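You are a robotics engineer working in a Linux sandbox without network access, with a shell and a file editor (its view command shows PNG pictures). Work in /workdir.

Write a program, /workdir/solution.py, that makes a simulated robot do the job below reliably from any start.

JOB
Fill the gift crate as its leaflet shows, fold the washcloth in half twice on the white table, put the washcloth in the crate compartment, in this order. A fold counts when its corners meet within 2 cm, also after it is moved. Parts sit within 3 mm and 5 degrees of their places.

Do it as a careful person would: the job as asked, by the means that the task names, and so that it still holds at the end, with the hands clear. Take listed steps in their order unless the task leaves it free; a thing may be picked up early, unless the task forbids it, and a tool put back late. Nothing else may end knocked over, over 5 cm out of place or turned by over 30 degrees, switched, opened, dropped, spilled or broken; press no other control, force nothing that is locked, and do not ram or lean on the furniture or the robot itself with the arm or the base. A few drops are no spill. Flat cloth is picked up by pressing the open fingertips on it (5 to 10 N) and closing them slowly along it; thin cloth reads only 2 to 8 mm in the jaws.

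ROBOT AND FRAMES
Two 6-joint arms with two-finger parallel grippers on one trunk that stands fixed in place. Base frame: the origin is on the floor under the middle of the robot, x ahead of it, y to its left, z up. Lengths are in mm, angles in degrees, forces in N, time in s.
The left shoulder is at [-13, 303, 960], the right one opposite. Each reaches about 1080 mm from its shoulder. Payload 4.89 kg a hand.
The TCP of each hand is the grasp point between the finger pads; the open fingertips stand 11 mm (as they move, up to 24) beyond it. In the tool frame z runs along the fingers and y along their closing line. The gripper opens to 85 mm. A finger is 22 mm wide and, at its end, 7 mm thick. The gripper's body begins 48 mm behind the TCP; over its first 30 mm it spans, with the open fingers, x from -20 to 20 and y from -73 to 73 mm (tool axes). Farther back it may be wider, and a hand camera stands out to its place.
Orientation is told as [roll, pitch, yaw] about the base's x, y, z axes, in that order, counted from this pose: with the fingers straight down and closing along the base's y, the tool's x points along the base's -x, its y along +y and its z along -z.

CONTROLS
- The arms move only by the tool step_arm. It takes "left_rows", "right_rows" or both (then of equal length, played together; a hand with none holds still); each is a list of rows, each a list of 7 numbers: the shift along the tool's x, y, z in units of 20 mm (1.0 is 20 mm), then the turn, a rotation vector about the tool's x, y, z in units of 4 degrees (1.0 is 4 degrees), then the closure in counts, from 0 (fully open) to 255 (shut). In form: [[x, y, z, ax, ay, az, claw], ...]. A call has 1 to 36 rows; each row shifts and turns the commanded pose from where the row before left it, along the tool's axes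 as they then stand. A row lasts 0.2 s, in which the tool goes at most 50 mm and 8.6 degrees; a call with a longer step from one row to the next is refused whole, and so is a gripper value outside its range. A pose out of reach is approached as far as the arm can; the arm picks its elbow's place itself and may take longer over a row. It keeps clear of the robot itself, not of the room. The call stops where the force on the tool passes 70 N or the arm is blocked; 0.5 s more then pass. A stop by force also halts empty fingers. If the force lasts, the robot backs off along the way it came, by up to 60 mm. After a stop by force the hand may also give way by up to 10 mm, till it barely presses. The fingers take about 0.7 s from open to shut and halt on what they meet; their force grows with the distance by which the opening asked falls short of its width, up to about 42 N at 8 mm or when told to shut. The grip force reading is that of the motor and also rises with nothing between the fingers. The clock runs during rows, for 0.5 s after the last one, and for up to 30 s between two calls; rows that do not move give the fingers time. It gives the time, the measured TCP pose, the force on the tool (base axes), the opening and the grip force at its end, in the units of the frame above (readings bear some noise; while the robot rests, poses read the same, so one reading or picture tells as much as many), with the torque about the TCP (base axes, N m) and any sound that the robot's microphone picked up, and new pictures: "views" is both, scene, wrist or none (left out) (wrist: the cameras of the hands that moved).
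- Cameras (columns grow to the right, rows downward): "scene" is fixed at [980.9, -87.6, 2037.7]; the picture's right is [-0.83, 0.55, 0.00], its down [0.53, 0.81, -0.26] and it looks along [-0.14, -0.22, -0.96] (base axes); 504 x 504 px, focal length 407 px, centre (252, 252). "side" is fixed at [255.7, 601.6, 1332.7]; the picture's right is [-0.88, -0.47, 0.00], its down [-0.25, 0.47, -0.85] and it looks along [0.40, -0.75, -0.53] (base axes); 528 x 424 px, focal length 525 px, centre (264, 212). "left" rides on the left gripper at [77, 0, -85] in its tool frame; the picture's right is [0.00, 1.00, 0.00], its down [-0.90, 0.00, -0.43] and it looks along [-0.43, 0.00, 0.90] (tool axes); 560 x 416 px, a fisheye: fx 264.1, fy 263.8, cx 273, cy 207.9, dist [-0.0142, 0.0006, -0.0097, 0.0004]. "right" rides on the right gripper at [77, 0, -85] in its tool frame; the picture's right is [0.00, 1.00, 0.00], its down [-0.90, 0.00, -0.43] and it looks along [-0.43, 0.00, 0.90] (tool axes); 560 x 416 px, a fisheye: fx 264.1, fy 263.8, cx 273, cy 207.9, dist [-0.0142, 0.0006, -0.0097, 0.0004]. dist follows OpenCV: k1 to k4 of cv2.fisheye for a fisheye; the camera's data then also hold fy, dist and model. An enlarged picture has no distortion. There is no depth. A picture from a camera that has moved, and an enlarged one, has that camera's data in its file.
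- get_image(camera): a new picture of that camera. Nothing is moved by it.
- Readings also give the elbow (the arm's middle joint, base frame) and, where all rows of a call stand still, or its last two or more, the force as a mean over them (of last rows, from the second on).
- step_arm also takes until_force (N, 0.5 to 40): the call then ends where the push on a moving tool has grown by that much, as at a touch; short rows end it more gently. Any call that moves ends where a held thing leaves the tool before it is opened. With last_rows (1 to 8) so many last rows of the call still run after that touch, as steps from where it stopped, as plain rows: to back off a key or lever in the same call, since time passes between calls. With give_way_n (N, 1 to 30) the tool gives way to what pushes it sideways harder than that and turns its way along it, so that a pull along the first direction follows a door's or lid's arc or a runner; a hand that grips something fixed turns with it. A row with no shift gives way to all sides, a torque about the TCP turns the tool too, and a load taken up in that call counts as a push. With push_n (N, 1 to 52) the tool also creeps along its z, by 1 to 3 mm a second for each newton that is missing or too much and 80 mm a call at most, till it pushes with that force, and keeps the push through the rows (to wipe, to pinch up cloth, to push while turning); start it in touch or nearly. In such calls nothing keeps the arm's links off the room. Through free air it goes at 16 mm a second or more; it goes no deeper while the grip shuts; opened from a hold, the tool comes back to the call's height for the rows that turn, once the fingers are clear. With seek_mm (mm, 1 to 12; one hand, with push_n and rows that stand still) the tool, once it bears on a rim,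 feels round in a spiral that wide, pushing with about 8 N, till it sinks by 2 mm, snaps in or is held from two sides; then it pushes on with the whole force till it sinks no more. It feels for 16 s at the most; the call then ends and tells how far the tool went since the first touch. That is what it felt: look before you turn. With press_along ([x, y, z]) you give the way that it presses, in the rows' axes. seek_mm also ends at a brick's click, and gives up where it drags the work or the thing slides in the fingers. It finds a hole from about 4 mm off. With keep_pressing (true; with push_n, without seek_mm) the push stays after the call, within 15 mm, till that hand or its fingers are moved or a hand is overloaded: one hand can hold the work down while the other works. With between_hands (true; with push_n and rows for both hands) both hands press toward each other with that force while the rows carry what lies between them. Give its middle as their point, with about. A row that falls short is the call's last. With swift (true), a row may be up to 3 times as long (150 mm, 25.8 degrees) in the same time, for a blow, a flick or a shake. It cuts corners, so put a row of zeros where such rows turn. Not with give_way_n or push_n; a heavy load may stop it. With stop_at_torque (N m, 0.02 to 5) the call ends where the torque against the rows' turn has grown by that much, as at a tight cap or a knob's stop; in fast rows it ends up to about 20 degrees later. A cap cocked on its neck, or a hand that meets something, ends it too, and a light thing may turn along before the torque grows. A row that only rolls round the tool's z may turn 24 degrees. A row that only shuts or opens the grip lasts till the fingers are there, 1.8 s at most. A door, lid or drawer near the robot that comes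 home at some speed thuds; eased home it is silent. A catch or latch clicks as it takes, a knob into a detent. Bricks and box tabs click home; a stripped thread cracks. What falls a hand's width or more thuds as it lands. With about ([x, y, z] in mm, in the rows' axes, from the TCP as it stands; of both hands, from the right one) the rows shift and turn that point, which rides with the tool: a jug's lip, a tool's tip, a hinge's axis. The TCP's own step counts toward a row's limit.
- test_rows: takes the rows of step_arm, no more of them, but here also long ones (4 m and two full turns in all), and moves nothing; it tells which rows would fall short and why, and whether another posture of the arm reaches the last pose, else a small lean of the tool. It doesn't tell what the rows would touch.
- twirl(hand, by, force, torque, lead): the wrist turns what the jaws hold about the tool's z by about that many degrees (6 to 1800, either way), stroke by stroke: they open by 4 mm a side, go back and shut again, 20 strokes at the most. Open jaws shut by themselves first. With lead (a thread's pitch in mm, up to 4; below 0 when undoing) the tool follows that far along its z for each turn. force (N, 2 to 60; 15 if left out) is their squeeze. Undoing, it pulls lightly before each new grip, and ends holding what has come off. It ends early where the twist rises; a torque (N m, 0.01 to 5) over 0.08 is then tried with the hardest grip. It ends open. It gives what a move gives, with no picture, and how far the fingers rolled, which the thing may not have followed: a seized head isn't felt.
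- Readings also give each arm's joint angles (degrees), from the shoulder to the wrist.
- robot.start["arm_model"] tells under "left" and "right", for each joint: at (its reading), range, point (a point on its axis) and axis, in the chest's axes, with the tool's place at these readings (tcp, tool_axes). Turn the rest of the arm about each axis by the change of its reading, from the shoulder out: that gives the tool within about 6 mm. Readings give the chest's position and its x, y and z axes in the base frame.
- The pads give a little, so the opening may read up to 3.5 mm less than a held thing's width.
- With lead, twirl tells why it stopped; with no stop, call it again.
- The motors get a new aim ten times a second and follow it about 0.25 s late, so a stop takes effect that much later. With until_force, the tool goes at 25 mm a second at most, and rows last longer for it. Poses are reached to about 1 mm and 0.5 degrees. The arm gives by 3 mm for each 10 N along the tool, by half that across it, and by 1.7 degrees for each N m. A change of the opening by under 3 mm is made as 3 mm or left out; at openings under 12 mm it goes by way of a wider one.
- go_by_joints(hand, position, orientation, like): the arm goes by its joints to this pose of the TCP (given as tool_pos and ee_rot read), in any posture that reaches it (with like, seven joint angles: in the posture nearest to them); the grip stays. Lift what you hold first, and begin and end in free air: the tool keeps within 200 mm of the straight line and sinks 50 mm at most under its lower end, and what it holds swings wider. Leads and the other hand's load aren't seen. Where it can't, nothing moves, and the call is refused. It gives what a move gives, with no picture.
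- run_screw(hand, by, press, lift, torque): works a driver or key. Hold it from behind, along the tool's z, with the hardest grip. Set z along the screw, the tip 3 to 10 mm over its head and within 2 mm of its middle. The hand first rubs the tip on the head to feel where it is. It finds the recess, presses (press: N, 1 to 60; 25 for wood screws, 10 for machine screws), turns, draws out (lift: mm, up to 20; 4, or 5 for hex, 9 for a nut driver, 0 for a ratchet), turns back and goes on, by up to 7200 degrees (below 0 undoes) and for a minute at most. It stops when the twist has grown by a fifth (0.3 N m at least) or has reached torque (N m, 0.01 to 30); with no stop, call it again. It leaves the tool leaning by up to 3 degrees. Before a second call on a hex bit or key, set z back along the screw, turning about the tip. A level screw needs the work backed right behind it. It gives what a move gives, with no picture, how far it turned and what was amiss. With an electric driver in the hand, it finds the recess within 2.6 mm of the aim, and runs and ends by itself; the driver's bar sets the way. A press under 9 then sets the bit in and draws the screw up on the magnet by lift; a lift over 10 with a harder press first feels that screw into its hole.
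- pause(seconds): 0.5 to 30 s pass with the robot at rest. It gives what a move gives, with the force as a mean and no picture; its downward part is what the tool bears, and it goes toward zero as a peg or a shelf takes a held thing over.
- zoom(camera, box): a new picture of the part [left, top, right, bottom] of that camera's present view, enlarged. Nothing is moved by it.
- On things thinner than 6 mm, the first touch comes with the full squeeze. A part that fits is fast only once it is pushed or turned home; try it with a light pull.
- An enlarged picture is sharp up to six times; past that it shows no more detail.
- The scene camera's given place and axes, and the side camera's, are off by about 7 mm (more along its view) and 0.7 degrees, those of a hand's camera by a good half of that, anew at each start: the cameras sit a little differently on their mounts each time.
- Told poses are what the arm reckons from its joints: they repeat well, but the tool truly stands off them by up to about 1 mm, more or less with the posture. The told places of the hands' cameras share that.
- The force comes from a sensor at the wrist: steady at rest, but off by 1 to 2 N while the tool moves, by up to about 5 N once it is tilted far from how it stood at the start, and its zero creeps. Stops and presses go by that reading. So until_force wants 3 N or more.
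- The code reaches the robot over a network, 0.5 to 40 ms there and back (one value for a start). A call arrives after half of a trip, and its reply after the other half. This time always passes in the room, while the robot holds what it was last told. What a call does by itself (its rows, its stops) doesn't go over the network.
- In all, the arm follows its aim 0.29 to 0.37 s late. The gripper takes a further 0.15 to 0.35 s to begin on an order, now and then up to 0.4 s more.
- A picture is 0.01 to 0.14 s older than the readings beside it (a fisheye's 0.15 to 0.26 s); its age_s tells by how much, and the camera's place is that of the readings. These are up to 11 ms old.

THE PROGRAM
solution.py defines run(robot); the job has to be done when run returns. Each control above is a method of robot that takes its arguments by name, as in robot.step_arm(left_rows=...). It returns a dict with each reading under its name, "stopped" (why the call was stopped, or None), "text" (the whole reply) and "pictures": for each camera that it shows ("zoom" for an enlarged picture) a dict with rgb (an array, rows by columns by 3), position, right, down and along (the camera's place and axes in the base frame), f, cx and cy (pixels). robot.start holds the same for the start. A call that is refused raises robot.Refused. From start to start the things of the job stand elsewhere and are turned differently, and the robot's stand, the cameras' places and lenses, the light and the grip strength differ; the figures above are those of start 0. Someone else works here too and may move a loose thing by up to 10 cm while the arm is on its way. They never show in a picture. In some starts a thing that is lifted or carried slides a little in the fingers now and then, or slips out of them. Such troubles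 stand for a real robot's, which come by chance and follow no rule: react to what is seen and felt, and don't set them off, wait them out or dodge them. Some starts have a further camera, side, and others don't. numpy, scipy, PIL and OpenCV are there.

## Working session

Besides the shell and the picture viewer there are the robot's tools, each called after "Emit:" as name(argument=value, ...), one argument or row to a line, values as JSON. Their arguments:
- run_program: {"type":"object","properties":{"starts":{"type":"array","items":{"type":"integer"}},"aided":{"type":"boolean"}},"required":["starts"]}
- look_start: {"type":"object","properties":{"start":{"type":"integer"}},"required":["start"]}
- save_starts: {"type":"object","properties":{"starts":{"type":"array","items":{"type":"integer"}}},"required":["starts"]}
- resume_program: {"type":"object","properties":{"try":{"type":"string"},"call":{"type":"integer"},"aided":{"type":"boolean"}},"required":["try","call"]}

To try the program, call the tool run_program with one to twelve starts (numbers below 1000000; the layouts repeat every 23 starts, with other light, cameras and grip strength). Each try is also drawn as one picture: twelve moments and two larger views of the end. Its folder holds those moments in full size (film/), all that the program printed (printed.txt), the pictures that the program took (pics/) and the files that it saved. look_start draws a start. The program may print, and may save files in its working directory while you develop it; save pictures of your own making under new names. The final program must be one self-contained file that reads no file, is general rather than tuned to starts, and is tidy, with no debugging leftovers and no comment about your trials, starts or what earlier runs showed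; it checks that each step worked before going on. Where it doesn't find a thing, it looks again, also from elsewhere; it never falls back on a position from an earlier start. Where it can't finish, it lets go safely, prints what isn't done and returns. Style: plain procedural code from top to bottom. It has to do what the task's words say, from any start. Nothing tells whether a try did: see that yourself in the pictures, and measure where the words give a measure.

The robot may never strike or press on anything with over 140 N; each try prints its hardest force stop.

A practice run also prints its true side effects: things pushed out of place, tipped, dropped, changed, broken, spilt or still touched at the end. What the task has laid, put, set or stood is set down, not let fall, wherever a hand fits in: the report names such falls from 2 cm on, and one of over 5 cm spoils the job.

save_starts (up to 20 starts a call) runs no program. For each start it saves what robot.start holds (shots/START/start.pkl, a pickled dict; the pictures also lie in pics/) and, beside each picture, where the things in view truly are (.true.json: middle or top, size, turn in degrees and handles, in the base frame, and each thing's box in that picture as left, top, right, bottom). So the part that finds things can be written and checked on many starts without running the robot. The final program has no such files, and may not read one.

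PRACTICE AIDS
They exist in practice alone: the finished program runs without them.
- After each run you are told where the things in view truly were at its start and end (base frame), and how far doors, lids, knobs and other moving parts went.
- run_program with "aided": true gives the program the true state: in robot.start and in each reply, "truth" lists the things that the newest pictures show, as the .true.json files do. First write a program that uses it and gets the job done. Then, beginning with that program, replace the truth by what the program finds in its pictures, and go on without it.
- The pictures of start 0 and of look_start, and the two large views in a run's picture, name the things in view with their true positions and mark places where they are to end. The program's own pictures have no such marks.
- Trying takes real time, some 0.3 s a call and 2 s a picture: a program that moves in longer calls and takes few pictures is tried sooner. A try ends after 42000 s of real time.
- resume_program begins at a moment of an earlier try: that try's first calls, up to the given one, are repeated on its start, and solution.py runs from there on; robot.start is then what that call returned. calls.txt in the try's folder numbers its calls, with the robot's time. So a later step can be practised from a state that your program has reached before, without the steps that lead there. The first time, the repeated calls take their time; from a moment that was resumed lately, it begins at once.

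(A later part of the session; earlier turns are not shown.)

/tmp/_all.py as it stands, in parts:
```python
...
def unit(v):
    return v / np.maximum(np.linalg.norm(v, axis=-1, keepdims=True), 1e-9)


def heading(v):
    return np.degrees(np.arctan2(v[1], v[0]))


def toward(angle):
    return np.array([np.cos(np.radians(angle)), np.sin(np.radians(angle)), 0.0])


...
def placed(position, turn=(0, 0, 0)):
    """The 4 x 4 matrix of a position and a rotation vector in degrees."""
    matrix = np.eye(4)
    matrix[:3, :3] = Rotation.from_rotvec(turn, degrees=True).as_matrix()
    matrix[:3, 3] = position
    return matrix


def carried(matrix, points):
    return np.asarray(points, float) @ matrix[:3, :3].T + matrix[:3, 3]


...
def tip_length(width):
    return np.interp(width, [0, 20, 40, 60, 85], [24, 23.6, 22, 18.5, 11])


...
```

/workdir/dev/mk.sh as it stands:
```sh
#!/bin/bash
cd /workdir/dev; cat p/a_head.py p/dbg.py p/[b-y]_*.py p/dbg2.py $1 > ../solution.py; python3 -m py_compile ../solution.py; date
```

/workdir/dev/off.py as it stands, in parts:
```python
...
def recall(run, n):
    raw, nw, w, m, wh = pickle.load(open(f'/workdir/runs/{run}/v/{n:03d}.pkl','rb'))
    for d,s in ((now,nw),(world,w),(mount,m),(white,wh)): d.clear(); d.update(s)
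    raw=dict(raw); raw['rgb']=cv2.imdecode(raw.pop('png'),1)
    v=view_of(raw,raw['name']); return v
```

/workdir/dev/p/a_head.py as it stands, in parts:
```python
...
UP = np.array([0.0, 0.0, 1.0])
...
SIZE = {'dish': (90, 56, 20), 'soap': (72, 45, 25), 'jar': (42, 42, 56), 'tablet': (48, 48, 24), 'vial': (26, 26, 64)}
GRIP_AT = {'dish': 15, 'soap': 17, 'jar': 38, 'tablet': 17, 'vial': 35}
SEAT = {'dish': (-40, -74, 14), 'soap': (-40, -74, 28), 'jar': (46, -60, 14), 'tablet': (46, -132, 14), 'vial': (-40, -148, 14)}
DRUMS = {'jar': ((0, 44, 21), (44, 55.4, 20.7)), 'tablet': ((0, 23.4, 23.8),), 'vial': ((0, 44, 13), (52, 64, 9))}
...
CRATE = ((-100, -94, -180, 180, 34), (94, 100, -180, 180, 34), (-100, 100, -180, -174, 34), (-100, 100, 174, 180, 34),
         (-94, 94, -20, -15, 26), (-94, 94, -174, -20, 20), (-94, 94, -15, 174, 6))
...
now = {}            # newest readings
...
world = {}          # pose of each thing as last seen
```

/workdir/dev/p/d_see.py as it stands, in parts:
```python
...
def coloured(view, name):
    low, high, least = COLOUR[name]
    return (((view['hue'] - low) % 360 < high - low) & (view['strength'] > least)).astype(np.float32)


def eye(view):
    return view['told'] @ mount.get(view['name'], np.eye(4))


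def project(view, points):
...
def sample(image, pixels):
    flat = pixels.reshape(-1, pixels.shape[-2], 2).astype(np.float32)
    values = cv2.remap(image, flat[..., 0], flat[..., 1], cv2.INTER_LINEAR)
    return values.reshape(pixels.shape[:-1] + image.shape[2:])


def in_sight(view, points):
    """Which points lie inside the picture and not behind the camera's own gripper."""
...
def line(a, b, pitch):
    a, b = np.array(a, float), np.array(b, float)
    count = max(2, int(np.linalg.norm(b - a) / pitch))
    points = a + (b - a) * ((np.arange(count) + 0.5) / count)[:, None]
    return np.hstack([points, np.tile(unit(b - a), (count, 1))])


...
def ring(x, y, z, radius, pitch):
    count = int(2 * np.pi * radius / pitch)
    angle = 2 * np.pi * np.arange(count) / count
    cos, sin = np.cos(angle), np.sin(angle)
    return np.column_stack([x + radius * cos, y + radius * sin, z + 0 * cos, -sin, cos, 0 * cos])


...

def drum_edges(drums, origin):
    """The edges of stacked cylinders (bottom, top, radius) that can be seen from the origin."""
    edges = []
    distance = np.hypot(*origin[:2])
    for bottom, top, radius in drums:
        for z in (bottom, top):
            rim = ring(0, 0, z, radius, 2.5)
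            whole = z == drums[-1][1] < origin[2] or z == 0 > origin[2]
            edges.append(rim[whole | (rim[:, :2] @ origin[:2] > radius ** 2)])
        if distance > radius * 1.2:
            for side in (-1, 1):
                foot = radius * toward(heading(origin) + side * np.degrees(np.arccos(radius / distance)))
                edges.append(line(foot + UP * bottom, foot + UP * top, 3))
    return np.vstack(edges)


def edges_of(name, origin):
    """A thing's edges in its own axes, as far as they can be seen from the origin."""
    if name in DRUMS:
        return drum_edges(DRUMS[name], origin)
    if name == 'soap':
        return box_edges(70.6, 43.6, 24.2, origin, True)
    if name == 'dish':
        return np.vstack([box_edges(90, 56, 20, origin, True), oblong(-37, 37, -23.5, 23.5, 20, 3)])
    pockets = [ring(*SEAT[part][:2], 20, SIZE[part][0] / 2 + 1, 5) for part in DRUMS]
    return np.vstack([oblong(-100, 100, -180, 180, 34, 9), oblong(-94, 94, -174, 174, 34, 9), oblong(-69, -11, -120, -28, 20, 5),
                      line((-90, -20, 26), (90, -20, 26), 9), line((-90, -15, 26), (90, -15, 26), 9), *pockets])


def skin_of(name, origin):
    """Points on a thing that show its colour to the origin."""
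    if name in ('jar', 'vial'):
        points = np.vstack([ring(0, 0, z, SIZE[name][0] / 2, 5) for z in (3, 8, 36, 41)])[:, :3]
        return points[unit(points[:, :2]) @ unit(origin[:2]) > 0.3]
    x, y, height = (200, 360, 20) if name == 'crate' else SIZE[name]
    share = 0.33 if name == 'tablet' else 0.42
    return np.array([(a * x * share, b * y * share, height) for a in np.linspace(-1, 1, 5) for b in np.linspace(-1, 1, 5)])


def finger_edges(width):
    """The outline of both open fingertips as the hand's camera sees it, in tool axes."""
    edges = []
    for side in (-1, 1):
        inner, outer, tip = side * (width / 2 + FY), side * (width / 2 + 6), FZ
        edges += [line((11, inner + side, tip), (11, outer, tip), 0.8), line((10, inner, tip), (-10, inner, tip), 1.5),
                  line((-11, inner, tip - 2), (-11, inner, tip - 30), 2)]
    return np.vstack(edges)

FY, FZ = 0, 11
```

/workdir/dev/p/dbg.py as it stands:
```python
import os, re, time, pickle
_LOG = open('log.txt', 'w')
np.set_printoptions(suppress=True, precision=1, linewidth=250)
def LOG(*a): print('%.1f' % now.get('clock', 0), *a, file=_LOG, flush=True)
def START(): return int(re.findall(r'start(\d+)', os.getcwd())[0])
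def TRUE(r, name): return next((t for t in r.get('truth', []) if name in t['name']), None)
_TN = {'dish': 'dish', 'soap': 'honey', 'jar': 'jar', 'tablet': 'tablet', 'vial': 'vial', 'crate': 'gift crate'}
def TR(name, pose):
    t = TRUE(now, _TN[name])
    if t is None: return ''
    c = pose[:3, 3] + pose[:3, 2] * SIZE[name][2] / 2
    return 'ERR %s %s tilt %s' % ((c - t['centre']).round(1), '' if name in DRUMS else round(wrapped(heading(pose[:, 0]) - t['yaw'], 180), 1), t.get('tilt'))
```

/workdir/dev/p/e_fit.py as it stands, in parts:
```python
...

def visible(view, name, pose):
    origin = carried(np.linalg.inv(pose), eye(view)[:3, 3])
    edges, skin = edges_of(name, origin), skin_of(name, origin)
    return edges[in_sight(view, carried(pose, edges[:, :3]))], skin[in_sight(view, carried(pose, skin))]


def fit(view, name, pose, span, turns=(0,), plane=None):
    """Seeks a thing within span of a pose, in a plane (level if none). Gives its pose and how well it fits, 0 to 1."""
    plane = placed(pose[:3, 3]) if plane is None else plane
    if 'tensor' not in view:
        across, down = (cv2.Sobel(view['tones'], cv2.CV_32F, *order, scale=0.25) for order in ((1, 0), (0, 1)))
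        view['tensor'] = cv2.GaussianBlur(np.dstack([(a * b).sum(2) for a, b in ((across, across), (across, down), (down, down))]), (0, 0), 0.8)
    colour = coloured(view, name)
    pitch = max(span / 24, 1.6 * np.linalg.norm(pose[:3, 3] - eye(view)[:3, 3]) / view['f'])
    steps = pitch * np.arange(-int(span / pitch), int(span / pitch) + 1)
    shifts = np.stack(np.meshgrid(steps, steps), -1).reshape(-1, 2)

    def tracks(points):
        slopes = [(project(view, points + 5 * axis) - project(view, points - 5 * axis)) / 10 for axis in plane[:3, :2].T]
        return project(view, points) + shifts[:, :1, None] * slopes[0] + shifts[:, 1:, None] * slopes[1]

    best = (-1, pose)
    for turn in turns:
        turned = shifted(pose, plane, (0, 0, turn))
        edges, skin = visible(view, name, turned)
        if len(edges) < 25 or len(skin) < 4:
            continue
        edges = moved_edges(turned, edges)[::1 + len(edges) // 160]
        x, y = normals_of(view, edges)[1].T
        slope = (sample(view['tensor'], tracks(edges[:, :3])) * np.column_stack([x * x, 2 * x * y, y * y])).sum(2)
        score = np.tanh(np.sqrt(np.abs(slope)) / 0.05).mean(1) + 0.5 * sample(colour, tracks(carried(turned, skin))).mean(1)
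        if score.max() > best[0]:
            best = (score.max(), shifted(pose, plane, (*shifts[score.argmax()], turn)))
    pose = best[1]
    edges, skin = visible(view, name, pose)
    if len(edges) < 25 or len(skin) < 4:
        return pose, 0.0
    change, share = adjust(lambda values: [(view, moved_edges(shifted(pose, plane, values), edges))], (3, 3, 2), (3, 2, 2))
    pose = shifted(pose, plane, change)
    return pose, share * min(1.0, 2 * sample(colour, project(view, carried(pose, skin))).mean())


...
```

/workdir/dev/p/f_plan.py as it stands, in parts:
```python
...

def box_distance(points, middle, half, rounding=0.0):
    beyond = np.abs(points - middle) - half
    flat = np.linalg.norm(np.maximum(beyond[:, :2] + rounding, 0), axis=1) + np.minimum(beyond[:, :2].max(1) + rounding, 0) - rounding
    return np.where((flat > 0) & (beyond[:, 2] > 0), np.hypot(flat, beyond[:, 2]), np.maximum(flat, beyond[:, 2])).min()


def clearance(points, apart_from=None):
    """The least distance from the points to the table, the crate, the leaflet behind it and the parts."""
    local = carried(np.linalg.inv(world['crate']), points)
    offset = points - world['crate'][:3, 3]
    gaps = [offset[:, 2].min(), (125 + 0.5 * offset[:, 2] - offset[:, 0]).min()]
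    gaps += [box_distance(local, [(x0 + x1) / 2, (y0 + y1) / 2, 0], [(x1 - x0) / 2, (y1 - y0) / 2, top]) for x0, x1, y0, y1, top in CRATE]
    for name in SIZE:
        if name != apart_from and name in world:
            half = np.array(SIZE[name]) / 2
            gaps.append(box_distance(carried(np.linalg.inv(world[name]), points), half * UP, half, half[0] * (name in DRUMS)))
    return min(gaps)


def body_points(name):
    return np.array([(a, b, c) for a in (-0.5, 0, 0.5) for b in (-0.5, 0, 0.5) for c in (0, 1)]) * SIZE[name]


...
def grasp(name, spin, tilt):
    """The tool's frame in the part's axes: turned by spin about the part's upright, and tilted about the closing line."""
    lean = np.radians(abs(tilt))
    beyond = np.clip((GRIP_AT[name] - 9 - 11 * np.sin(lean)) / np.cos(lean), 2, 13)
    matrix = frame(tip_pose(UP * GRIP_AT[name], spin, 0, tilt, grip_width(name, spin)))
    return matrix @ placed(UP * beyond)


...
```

View /tmp/a.png

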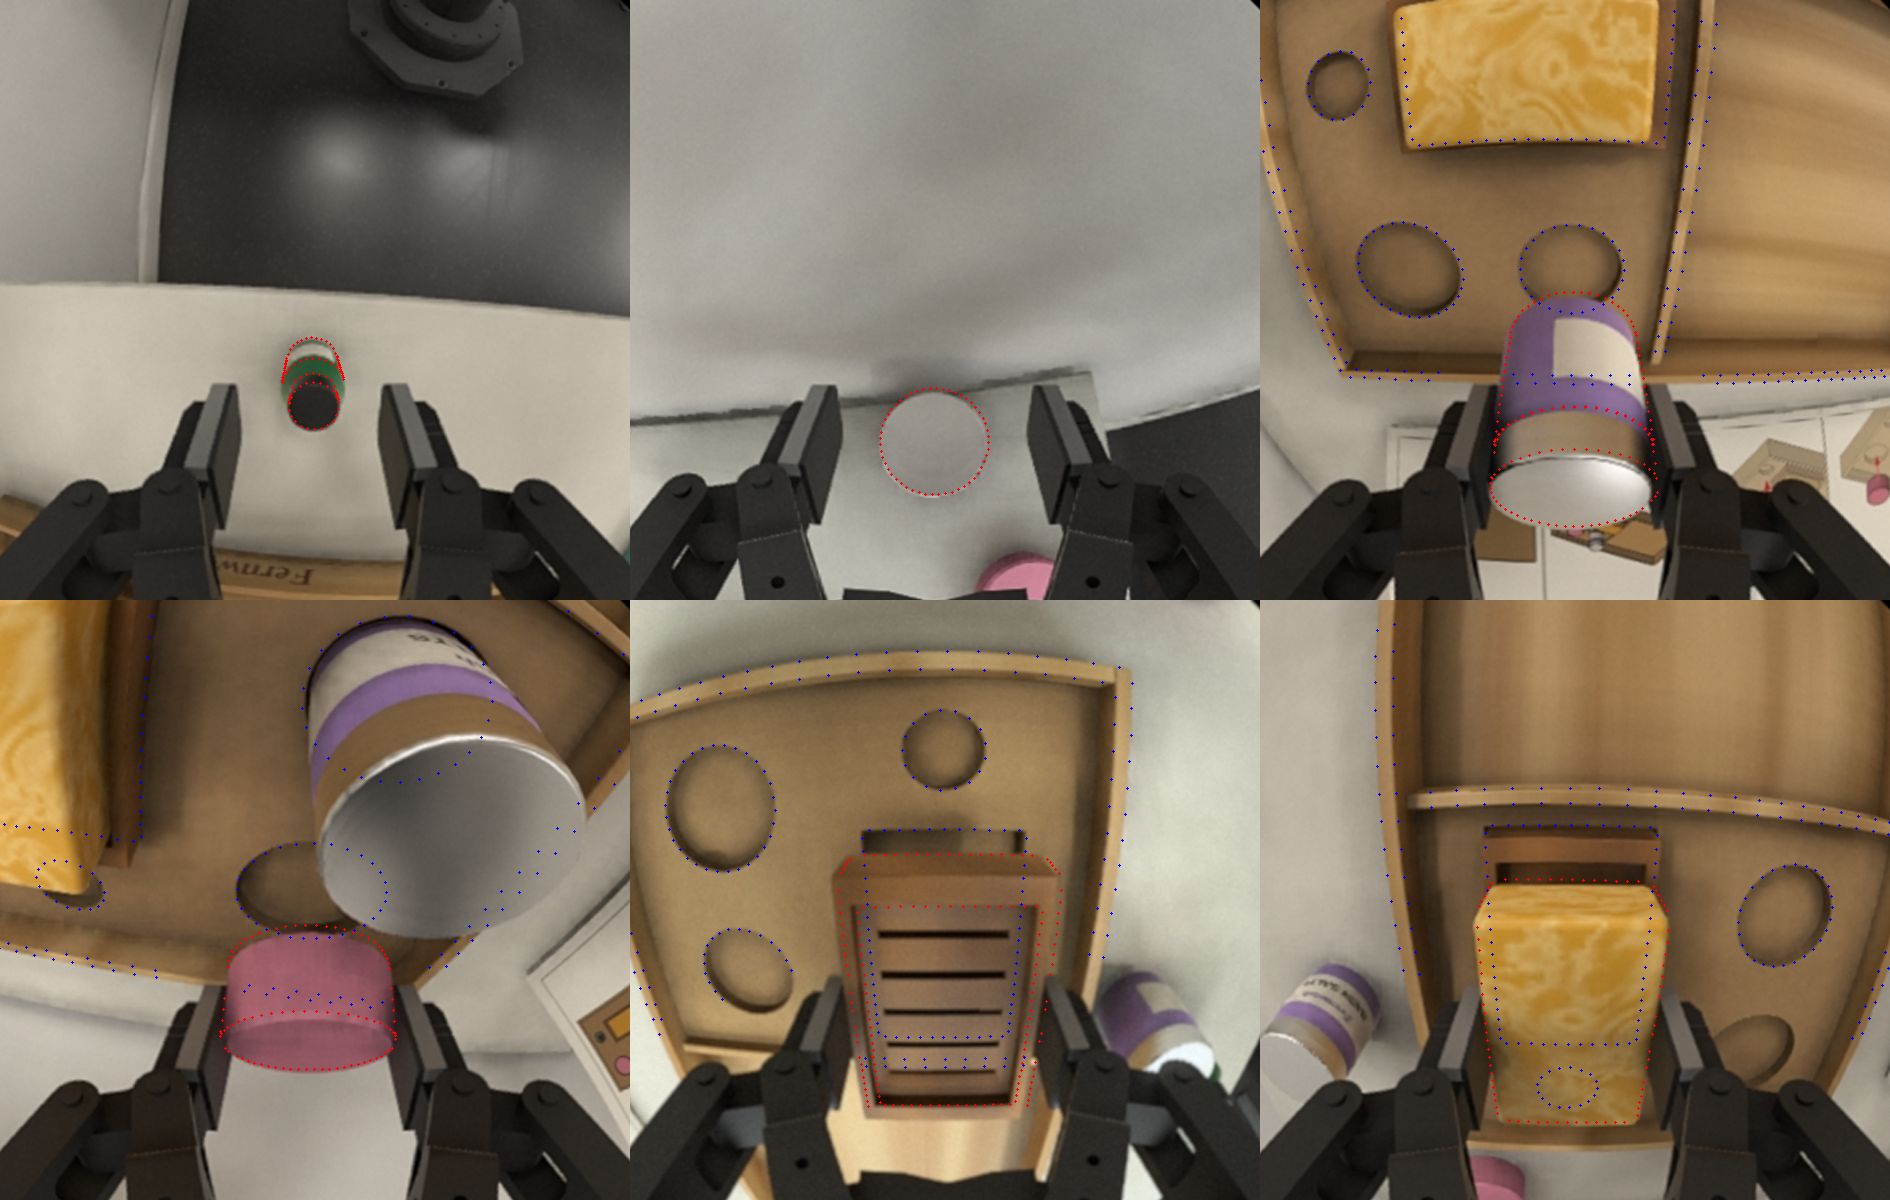

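```bash
cd /workdir/dev; python3 - <<'E'
s=open('p/a_head.py').read()
s=s.replace("SEAT = {'dish': (-40, -74, 14), 'soap': (-40, -74, 28), 'jar': (46, -60, 14), 'tablet': (46, -132, 14), 'vial': (-40, -148, 14)}","SEAT = {'dish': (-40, -74, 12), 'soap': (-40, -74, 26), 'jar': (46, -60, 12), 'tablet': (46, -132, 12), 'vial': (-40, -148, 12)}")
s=s.replace("GRIP_AT = {'dish': 15, 'soap': 17, 'jar': 38, 'tablet': 17, 'vial': 35}","GRIP_AT = {'dish': 15, 'soap': 17, 'jar': 38, 'tablet': 17, 'vial': 37}")
open('p/a_head.py','w').write(s)
s=open('p/d_see.py').read()
a=s.index('def drum_edges'); b=s.index('def edges_of')
s=s[:a]+'''def drum_edges(drums, origin):
    """The edges of stacked cylinders (bottom, top, radius) that can be seen from the origin."""
    edges = []
    distance = np.hypot(*origin[:2])
    for drum in drums:
        bottom, top, radius = drum
        low, high = ring(0, 0, bottom, radius, 2.5), ring(0, 0, top, radius, 2.5)
        near = low[:, :2] @ origin[:2] > radius ** 2
        if drum is drums[-1]:
            shown = near | (origin[2] > top)
        else:
            shown = ~near & (origin[2] > top)
            for z in drums[-1][:2]:
                ray = high[:, :2] + (origin[:2] - high[:, :2]) * (z - top) / max(origin[2] - top, 1)
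                shown &= np.hypot(*ray.T) > drums[-1][2] + 1
        edges += [low[near | (bottom == 0 > origin[2])], high[shown]]
        if distance > radius * 1.2:
            for side in (-1, 1):
                foot = radius * toward(heading(origin) + side * np.degrees(np.arccos(radius / distance)))
                edges.append(line(foot + UP * bottom, foot + UP * top, 2.5 * np.linalg.norm(origin) / distance))
    return np.vstack(edges)


'''+s[b:]
a=s.index("    if name in ('jar', 'vial'):\n        points"); b=s.index("    x, y, height = (200")
s=s[:a]+'''    if name in ('jar', 'vial'):
        points = np.vstack([ring(0, 0, z, SIZE[name][0] / 2, 5) for z in (3, 8, 36, 41)])[:, :3]
        points = points[unit(origin - points) @ UP < 0.985]
        points = points[np.einsum('ij,ij->i', unit(points * [1, 1, 0]), unit(origin - points)) > 0.17]
        shoulder = ring(0, 0, 46, 12, 3)[:, :3]
        return points if name == 'jar' else np.vstack([points, shoulder[shoulder[:, :2] @ origin[:2] > 0]])
'''+s[b:]
s=s.replace("(width / 2 + FY), side * (width / 2 + 6), FZ","width / 2, side * (width / 2 + 6), tip_length(width)").replace("\nFY, FZ = 0, 11\n","")
open('p/d_see.py','w').write(s)

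s=open('p/e_fit.py').read()
a=s.index('def visible'); b=s.index('def fit(')
s=s[:a]+'''def solids(apart_from):
    """The crate's pieces and the parts as boxes: the pose of the middle, the half size, and the corners' radius."""
    boxes = [(world['crate'] @ placed([(x0 + x1) / 2, (y0 + y1) / 2, top / 2]), np.array([x1 - x0, y1 - y0, top]) / 2, 0)
             for x0, x1, y0, y1, top in (CRATE if 'crate' in world else ())]
    for name, size in SIZE.items():
        if name in world and name != apart_from:
            boxes.append((world[name] @ placed(UP * size[2] / 2), np.array(size) / 2, size[0] / 2 * (name in DRUMS)))
    return boxes


def visible(view, name, pose):
    """Those edge and skin points of a thing at that pose which nothing hides from the view."""
    origin = eye(view)[:3, 3]
    local = carried(np.linalg.inv(pose), origin)
    edges, skin = edges_of(name, local), skin_of(name, local)
    points = carried(pose, np.vstack([edges[:, :3], skin]))
    seen = in_sight(view, points)
    for middle, half, rounding in solids(name)[len(CRATE) * (name == 'crate'):]:
        start = carried(np.linalg.inv(middle), origin)
        rays = carried(np.linalg.inv(middle), points) - start + 1e-9
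        bounds = np.sort([(side * (half - 0.5 - 0.1 * rounding * (1 - UP)) - start) / rays for side in (-1, 1)], axis=0)
        seen &= bounds[0].max(1) > np.minimum(bounds[1].min(1), 1)
    return edges[seen[:len(edges)]], skin[seen[len(edges):]]


def colour_at(view, name, pixels):
    return sample(coloured(view, name), pixels).mean(-1) if pixels.shape[-2] > 3 else np.full(pixels.shape[:-2], 0.4)


'''+s[b:]
s=s.replace("    colour = coloured(view, name)\n","").replace("if len(edges) < 25 or len(skin) < 4:","if len(edges) < 20:")
s=s.replace("0.5 * sample(colour, tracks(carried(turned, skin))).mean(1)","0.5 * colour_at(view, name, tracks(carried(turned, skin)))")
s=s.replace("min(1.0, 2 * sample(colour, project(view, carried(pose, skin))).mean())","min(1.0, 3 * colour_at(view, name, project(view, carried(pose, skin))))")
open('p/e_fit.py','w').write(s)

s=open('p/f_plan.py').read()
a=s.index('def box_distance'); b=s.index('def body_points')
s=s[:a]+'''def clearance(points, apart_from=None):
    """The least distance from the points to the table, the crate, the leaflet behind it and the parts."""
    offset = points - world['crate'][:3, 3]
    gaps = [offset[:, 2].min(), (125 + 0.5 * offset[:, 2] - offset[:, 0]).min()]
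    for middle, half, rounding in solids(apart_from):
        beyond = np.abs(carried(np.linalg.inv(middle), points)) - half + rounding * (1 - UP)
        flat = np.linalg.norm(np.maximum(beyond[:, :2], 0), axis=1) + np.minimum(beyond[:, :2].max(1), 0) - rounding
        gaps.append(np.where((flat > 0) & (beyond[:, 2] > 0), np.hypot(flat, beyond[:, 2]), np.maximum(flat, beyond[:, 2])).min())
    return min(gaps)


'''+s[b:]
s=s.replace("GRIP_AT[name] - 9 - 11","GRIP_AT[name] - 10.5 - 11")
open('p/f_plan.py','w').write(s)
E
cat >> off.py <<'E'
TN={'dish':'bamboo soap dish','soap':'honey soap','jar':'bath salts jar','tablet':'pink bath tablet','vial':'bath oil vial'}
def true_pose(t,n): return placed(np.array(t['centre'])-[0,0,SIZE[n][2]//2],(0,0,t['yaw']))
def allviews(pat):
    for f in sorted(glob.glob(f'/workdir/runs/{pat}/v/*.pkl')):
        run,i=f.split('/')[3],int(f[-7:-4]); yield run,i,recall(run,i)
E
cat > bench.py <<'E'
exec(open('/workdir/dev/off.py').read())
rng=np.random.default_rng(0); R={}; bad=[]
for run,i,v in allviews(sys.argv[1]):
    if v['name']!='right' or 'right' not in mount or i<5: continue
    T={n:t for n in SIZE for t in now['truth'] if t['name']==TN[n]}
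    for n,t in T.items(): world[n]=true_pose(t,n)
    for n,t in T.items():
        P=true_pose(t,n); u=project(v,P[:3,3]+UP*10); d=np.linalg.norm(P[:3,3]-eye(v)[:3,3])
        if t['tilt']>1 or np.linalg.norm(u-[273,170])>150 or d>420: continue
        where='table' if P[2,3]<742 else 'seat' if abs(P[2,3]-740-SEAT[n][2])<1.5 else None
        if not where: continue
        Q,q=fit(v,n,placed([*rng.uniform(-6,6,2),0])@P,14,(0,) if n in DRUMS else np.arange(-9,10,3))
        e=Q[:2,3]-P[:2,3]; R.setdefault((n,where),[]).append([np.linalg.norm(e),q])
        if np.linalg.norm(e)>2.7 or q<0.5: bad.append((run,i,n,where,e.round(1),round(q,2),len(visible(v,n,P)[0]),int(d)))
for k,r in sorted(R.items()): r=np.array(r); print(k,len(r),'err',np.percentile(r[:,0],[50,90]),'q',np.percentile(r[:,1],[10,50]))
for b in bad: print(*b)
E
python3 bench.py '010*'; grep -A1 -B3 "135.3 grip" ../runs/010_start5/log.txt | cut -c1-200
```

```text
('dish', 'seat') 35 err [ 5.39 15.35] q [0.09 0.68]
('dish', 'table') 5 err [1.02 1.56] q [0.92 0.99]
('jar', 'seat') 22 err [1.41 3.  ] q [0.07 0.86]
('jar', 'table') 11 err [1.53 2.98] q [0.75 0.83]
('soap', 'seat') 29 err [1.24 2.14] q [0.59 0.78]
('soap', 'table') 4 err [0.96 1.28] q [0.61 0.73]
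('tablet', 'seat') 10 err [1.14 3.65] q [0.73 0.98]
('tablet', 'table') 3 err [0.76 1.34] q [0.68 0.71]
('vial', 'seat') 2 err [3.88 5.77] q [0.09 0.43]
('vial', 'table') 18 err [1.21 1.9 ] q [0.67 0.79]
010_start1 11 dish seat [-19. -19.] 0.19 81 204
010_start1 18 dish seat [6.  8.5] 0.48 54 166
010_start1 19 dish seat [ 0.9 -2.5] 0.48 54 141
010_start1 20 dish seat [-3.3  7.4] 0.41 59 156
010_start1 22 dish seat [8.2 4.1] 0.72 67 169
010_start1 23 dish seat [-17.7   5.7] 0.33 82 200
010_start1 23 jar seat [1.5 5.1] 0.0 18 224
010_start1 25 dish seat [1.4 5.9] 0.0 3 237
010_start1 25 soap seat [ 5.4 -0.5] 0.0 5 226
010_start1 25 jar seat [ 3.1 -0. ] 0.0 0 267
010_start1 26 dish seat [-5.1 -6.2] 0.37 70 286
010_start1 26 jar seat [-4.6  2.7] 0.0 0 312
010_start1 27 dish seat [-4.9 10.5] 0.78 57 343
010_start1 27 vial seat [3.6 5.1] 0.0 26 369
010_start10 14 dish seat [-5.3  1.1] 0.81 54 341
010_start10 16 dish seat [-6.   0.8] 0.79 54 341
010_start10 18 dish seat [-6.   1.5] 0.51 54 341
010_start10 20 dish seat [-14.9   9.8] 0.71 54 342
010_start5 7 jar table [-1.1 -3. ] 0.83 72 247
010_start5 10 jar table [-0.5 -2.9] 0.83 83 249
010_start5 11 dish seat [14.8 10.3] 0.0 41 260
010_start5 12 dish seat [-1.3  5.7] 0.92 60 158
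010_start5 13 dish seat [-3.1  6. ] 0.81 58 164
010_start5 14 dish seat [-2.5 -7.3] 0.02 54 165
010_start5 15 dish seat [3.8 4.8] 0.22 35 123
010_start5 16 dish seat [-1.3 -6.1] 0.0 59 161
010_start5 25 dish seat [-4.1 -0.1] 0.76 67 332
010_start5 25 tablet seat [-15.9   7.5] 0.58 27 402
010_start5 27 dish seat [-4.1  1. ] 0.68 67 332
010_start5 29 dish seat [-4.4 -1.1] 0.29 67 332
129.2 close tablet [ 834.  -576.5  740. ] 111.7 q 0.68 ERR [-0.  -0.5  0. ]  tilt 0
131.1 move [('r', [830.7, -568.3, 819.3, -68.3, 0.0, 30.0], [830.5, -570.6, 816.5], [0.2, 0.1, 0.8], 64.1)] None False
133.7 move [('r', [830.7, -568.3, 772.3, -68.3, 0.0, 30.0], [830.4, -570.6, 768.9], [0.1, -0.2, 1.1], 64.1)] None False
135.3 grip 42 [(46.8, 18.1, [0.3, -0.4, 1.2])]
137.9 move [('r', [961.5, -442.8, 820.3, -75.1, 0.0, 30.0], [961.6, -445.6, 817.1], [0.1, -0.2, 0.8], 46.8)] None False
```

```bash
cd /workdir/dev; ls; ls p; cat mk.sh; cat p/a_head.py p/b_geom.py p/c_move.py
```

```text
bench.py
e1.py
e2.py
e3.py
e4.py
e5.py
e6.py
lib0.py
lib1.py
mk.sh
mont.py
off.py
p
vis.py
x1.py
x2.py
a_head.py
b_geom.py
c_move.py
d_see.py
dbg.py
dbg2.py
e_fit.py
f_plan.py
g_parts.py
#!/bin/bash
cd /workdir/dev; cat p/a_head.py p/dbg.py p/[b-y]_*.py p/dbg2.py $1 > ../solution.py; python3 -m py_compile ../solution.py; date
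"""Fills the gift crate, folds the washcloth twice and lays it into the crate's compartment.

A hand's pose is [x, y, z, yaw, roll, tilt]: the TCP, the heading across the closing line, and the leans about that
heading and about the closing line. A thing's pose is a 4 x 4 matrix with its origin in the middle of its foot.
"""
import cv2
import numpy as np
from scipy.spatial.transform import Rotation

HANDS = ('left', 'right')
SIDE = {'left': 1, 'right': -1}
UP = np.array([0.0, 0.0, 1.0])
RISE = np.array([0.0, 0.0, 1.0, 0.0, 0.0, 0.0])
DOWN = np.diag([-1.0, 1.0, -1.0])
TABLE = 740.0       # height of the white table
WALL = 322.0        # the room's wall runs this far to the right of the crate's middle
STRETCH = 800.0     # longest span from shoulder to wrist that is planned with

# The parts in the leaflet's order: size, height at which each is gripped, and its seat in the crate's axes.
SIZE = {'dish': (90, 56, 20), 'soap': (72, 45, 25), 'jar': (42, 42, 56), 'tablet': (48, 48, 24), 'vial': (26, 26, 64)}
GRIP_AT = {'dish': 15, 'soap': 17, 'jar': 38, 'tablet': 17, 'vial': 37}
SEAT = {'dish': (-40, -74, 12), 'soap': (-40, -74, 26), 'jar': (46, -60, 12), 'tablet': (46, -132, 12), 'vial': (-40, -148, 12)}
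DRUMS = {'jar': ((0, 44, 21), (44, 55.4, 20.7)), 'tablet': ((0, 23.4, 23.8),), 'vial': ((0, 44, 13), (52, 64, 9))}

# The crate's walls, divider, insert and floor: x from, to, y from, to, and height.
CRATE = ((-100, -94, -180, 180, 34), (94, 100, -180, 180, 34), (-100, 100, -180, -174, 34), (-100, 100, 174, 180, 34),
         (-94, 94, -20, -15, 26), (-94, 94, -174, -20, 20), (-94, 94, -15, 174, 6))

# Colours against the white of the table: hue from, to, and least strength.
COLOUR = {'dish': (-54, -25, 0.22), 'soap': (-88, -65, 0.3), 'jar': (50, 95, 0.11), 'tablet': (10, 42, 0.22),
          'vial': (-168, -125, 0.16), 'crate': (-69, -46, 0.15), 'cloth': (160, 191, 0.15)}

aim = {}            # commanded pose of each hand
jaws = {}           # commanded opening of each hand
now = {}            # newest readings
mount = {}          # how each camera sits off its told pose
white = {}          # what white looks like to each camera
world = {}          # pose of each thing as last seen


# ---------------------------------------------------------------- geometry

def unit(v):
    return v / np.maximum(np.linalg.norm(v, axis=-1, keepdims=True), 1e-9)


def heading(v):
    return np.degrees(np.arctan2(v[1], v[0]))


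def toward(angle):
    return np.array([np.cos(np.radians(angle)), np.sin(np.radians(angle)), 0.0])


def wrapped(angle, period=360):
    return (angle + period / 2) % period - period / 2


def placed(position, turn=(0, 0, 0)):
    """The 4 x 4 matrix of a position and a rotation vector in degrees."""
    matrix = np.eye(4)
    matrix[:3, :3] = Rotation.from_rotvec(turn, degrees=True).as_matrix()
    matrix[:3, 3] = position
    return matrix


def carried(matrix, points):
    return np.asarray(points, float) @ matrix[:3, :3].T + matrix[:3, 3]


def frame(pose):
    matrix = placed(pose[:3])
    matrix[:3, :3] = Rotation.from_euler('ZXY', [pose[3], pose[4], -pose[5]], degrees=True).as_matrix() @ DOWN
    return matrix


def pose_of(matrix):
    yaw, roll, pitch = Rotation.from_matrix(matrix[:3, :3] @ DOWN).as_euler('ZXY', degrees=True)
    return np.array([*matrix[:3, 3], yaw, roll, -pitch])


def tip_length(width):
    return np.interp(width, [0, 20, 40, 60, 85], [24, 23.6, 22, 18.5, 11])


def tip_pose(point, yaw, roll=0, tilt=0, width=0):
    """The pose that has the middle between the fingertips at the point."""
    pose = np.array([*point, yaw, roll, tilt], float)
    pose[:3] -= tip_length(width) * frame(pose)[:3, 2]
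    return pose


def hand_points(width):
    """Points on the skin of the fingers, the gripper's body and its camera, in tool axes."""
    tip = tip_length(width)
    fingers = [(x * half, side * (width / 2 + y * thick), tip - back)
               for back, half, thick in ((0, 11, 7), (9, 11, 8), (18, 11, 10), (28, 13, 15), (38, 14, 22), (50, 20, 32))
               for x in (-1, 0, 1) for y in (0, 1) for side in (-1, 1)]
    body = [(x * deep, y * wide, z) for z, deep, wide in ((-48, 20, 66), (-78, 38, 66), (-120, 42, 42))
            for x in (-1, 0, 1) for y in (-1, -0.5, 0, 0.5, 1)]
    camera = [(x, y, z) for x in (55, 100) for y in (-24, 0, 24) for z in (-72, -115)]
    return np.array(fingers + body + camera)


OPEN_HAND = hand_points(70)


def arm_layout(hand, pose):
    """For a pose: the span from shoulder to wrist, the last joint's angle, and the gap between arm and wall."""
    tool = frame(pose)
    shoulder = np.array([60.0, 420.0 * SIDE[hand], 960.0])
    wrist = tool[:3, 3] - 242 * tool[:3, 2]
    swing = heading(wrist - shoulder) + SIDE[hand] * np.degrees(np.arcsin(134 / np.hypot(*(wrist - shoulder)[:2])))
    across = toward(swing + 90)
    forearm = wrist - 100 * unit(np.cross(tool[:3, 2], across)) + SIDE[hand] * 134 * across
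    rightmost = min(forearm[1] - 70, wrist[1] - 62, carried(tool, OPEN_HAND)[:, 1].min())
    gap = rightmost - world['crate'][1, 3] + WALL if 'crate' in world else np.inf
    return np.linalg.norm(forearm - shoulder), swing - pose[3], gap


def reachable(hand, pose):
    span, last_joint, gap = arm_layout(hand, pose)
    return span < STRETCH and abs(last_joint) < 160 and gap > 0


# ---------------------------------------------------------------- motion

def measured(hand):
    turn = Rotation.from_euler('xyz', now[hand + '_ee_rot'], degrees=True).as_matrix() @ DOWN
    matrix = placed(now[hand + '_tool_pos'])
    matrix[:3, :3] = turn
    return matrix


def note(reply, resync=()):
    now.update(reply)
    for hand in resync:
        aim[hand] = pose_of(measured(hand))
    return reply


def closure(width):
    return float(np.clip((85 - width) * 3, 0, 255))


def rows_through(hand, poses, widths):
    rows, before = [], frame(aim[hand])
    for pose, width in zip(poses, widths):
        step = np.linalg.inv(before) @ frame(pose)
        turn = Rotation.from_matrix(step[:3, :3]).as_rotvec(degrees=True)
        rows.append([*map(float, step[:3, 3] / 20), *map(float, turn / 4), closure(width)])
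        before = frame(pose)
    return rows


def off_wall(hand, pose):
    pose = np.array(pose, float)
    for _ in range(3):
        pose[1] += max(0, -arm_layout(hand, pose)[2])
    return pose


def move(robot, *legs, step=40, width=None, **options):
    """Moves the hands through legs of the form {hand: pose}. Tells whether they got there without a stop."""
    hands = list(legs[0])
    ways = {hand: [aim[hand]] for hand in hands}
    for leg in legs:
        begin = {hand: ways[hand][-1] for hand in hands}
        change = np.array([leg[hand] - begin[hand] for hand in hands])
        count = max(np.linalg.norm(change[:, :3], axis=1).max() / step, np.linalg.norm(change[:, 3:], axis=1).max() / 7)
        count = max(1, int(np.ceil(count)))
        for hand, total in zip(hands, change):
            ways[hand] += [off_wall(hand, begin[hand] + total * (i + 1) / count) for i in range(count)]
    if width is not None:
        jaws.update({hand: width for hand in hands})
    for first in range(1, len(ways[hands[0]]), 36):
        chunk = {hand: ways[hand][first:first + 36] for hand in hands}
        rows = {hand + '_rows': rows_through(hand, chunk[hand], [jaws[hand]] * 36) for hand in hands}
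        note(robot.step_arm(**rows, **options))
        aim.update({hand: chunk[hand][-1] for hand in hands})
        astray = any(np.linalg.norm(measured(hand)[:3, 3] - aim[hand][:3]) > 12 for hand in hands)
        LOG('move', [(h[0], aim[h].round(1).tolist(), now[h + '_tool_pos'], now[h + '_force'], now[h + '_grip_width']) for h in hands], now['stopped'], astray)
        if now['stopped'] or astray:
            note(now, hands)
            return False
    return True


def grip(robot, hands, width):
    jaws.update({hand: width for hand in hands})
    note(robot.step_arm(**{hand + '_rows': [[0, 0, 0, 0, 0, 0, closure(width)]] * 3 for hand in hands}))
    LOG('grip', width, [(now[h + '_grip_width'], now[h + '_grip_force'], now[h + '_force']) for h in hands])
```

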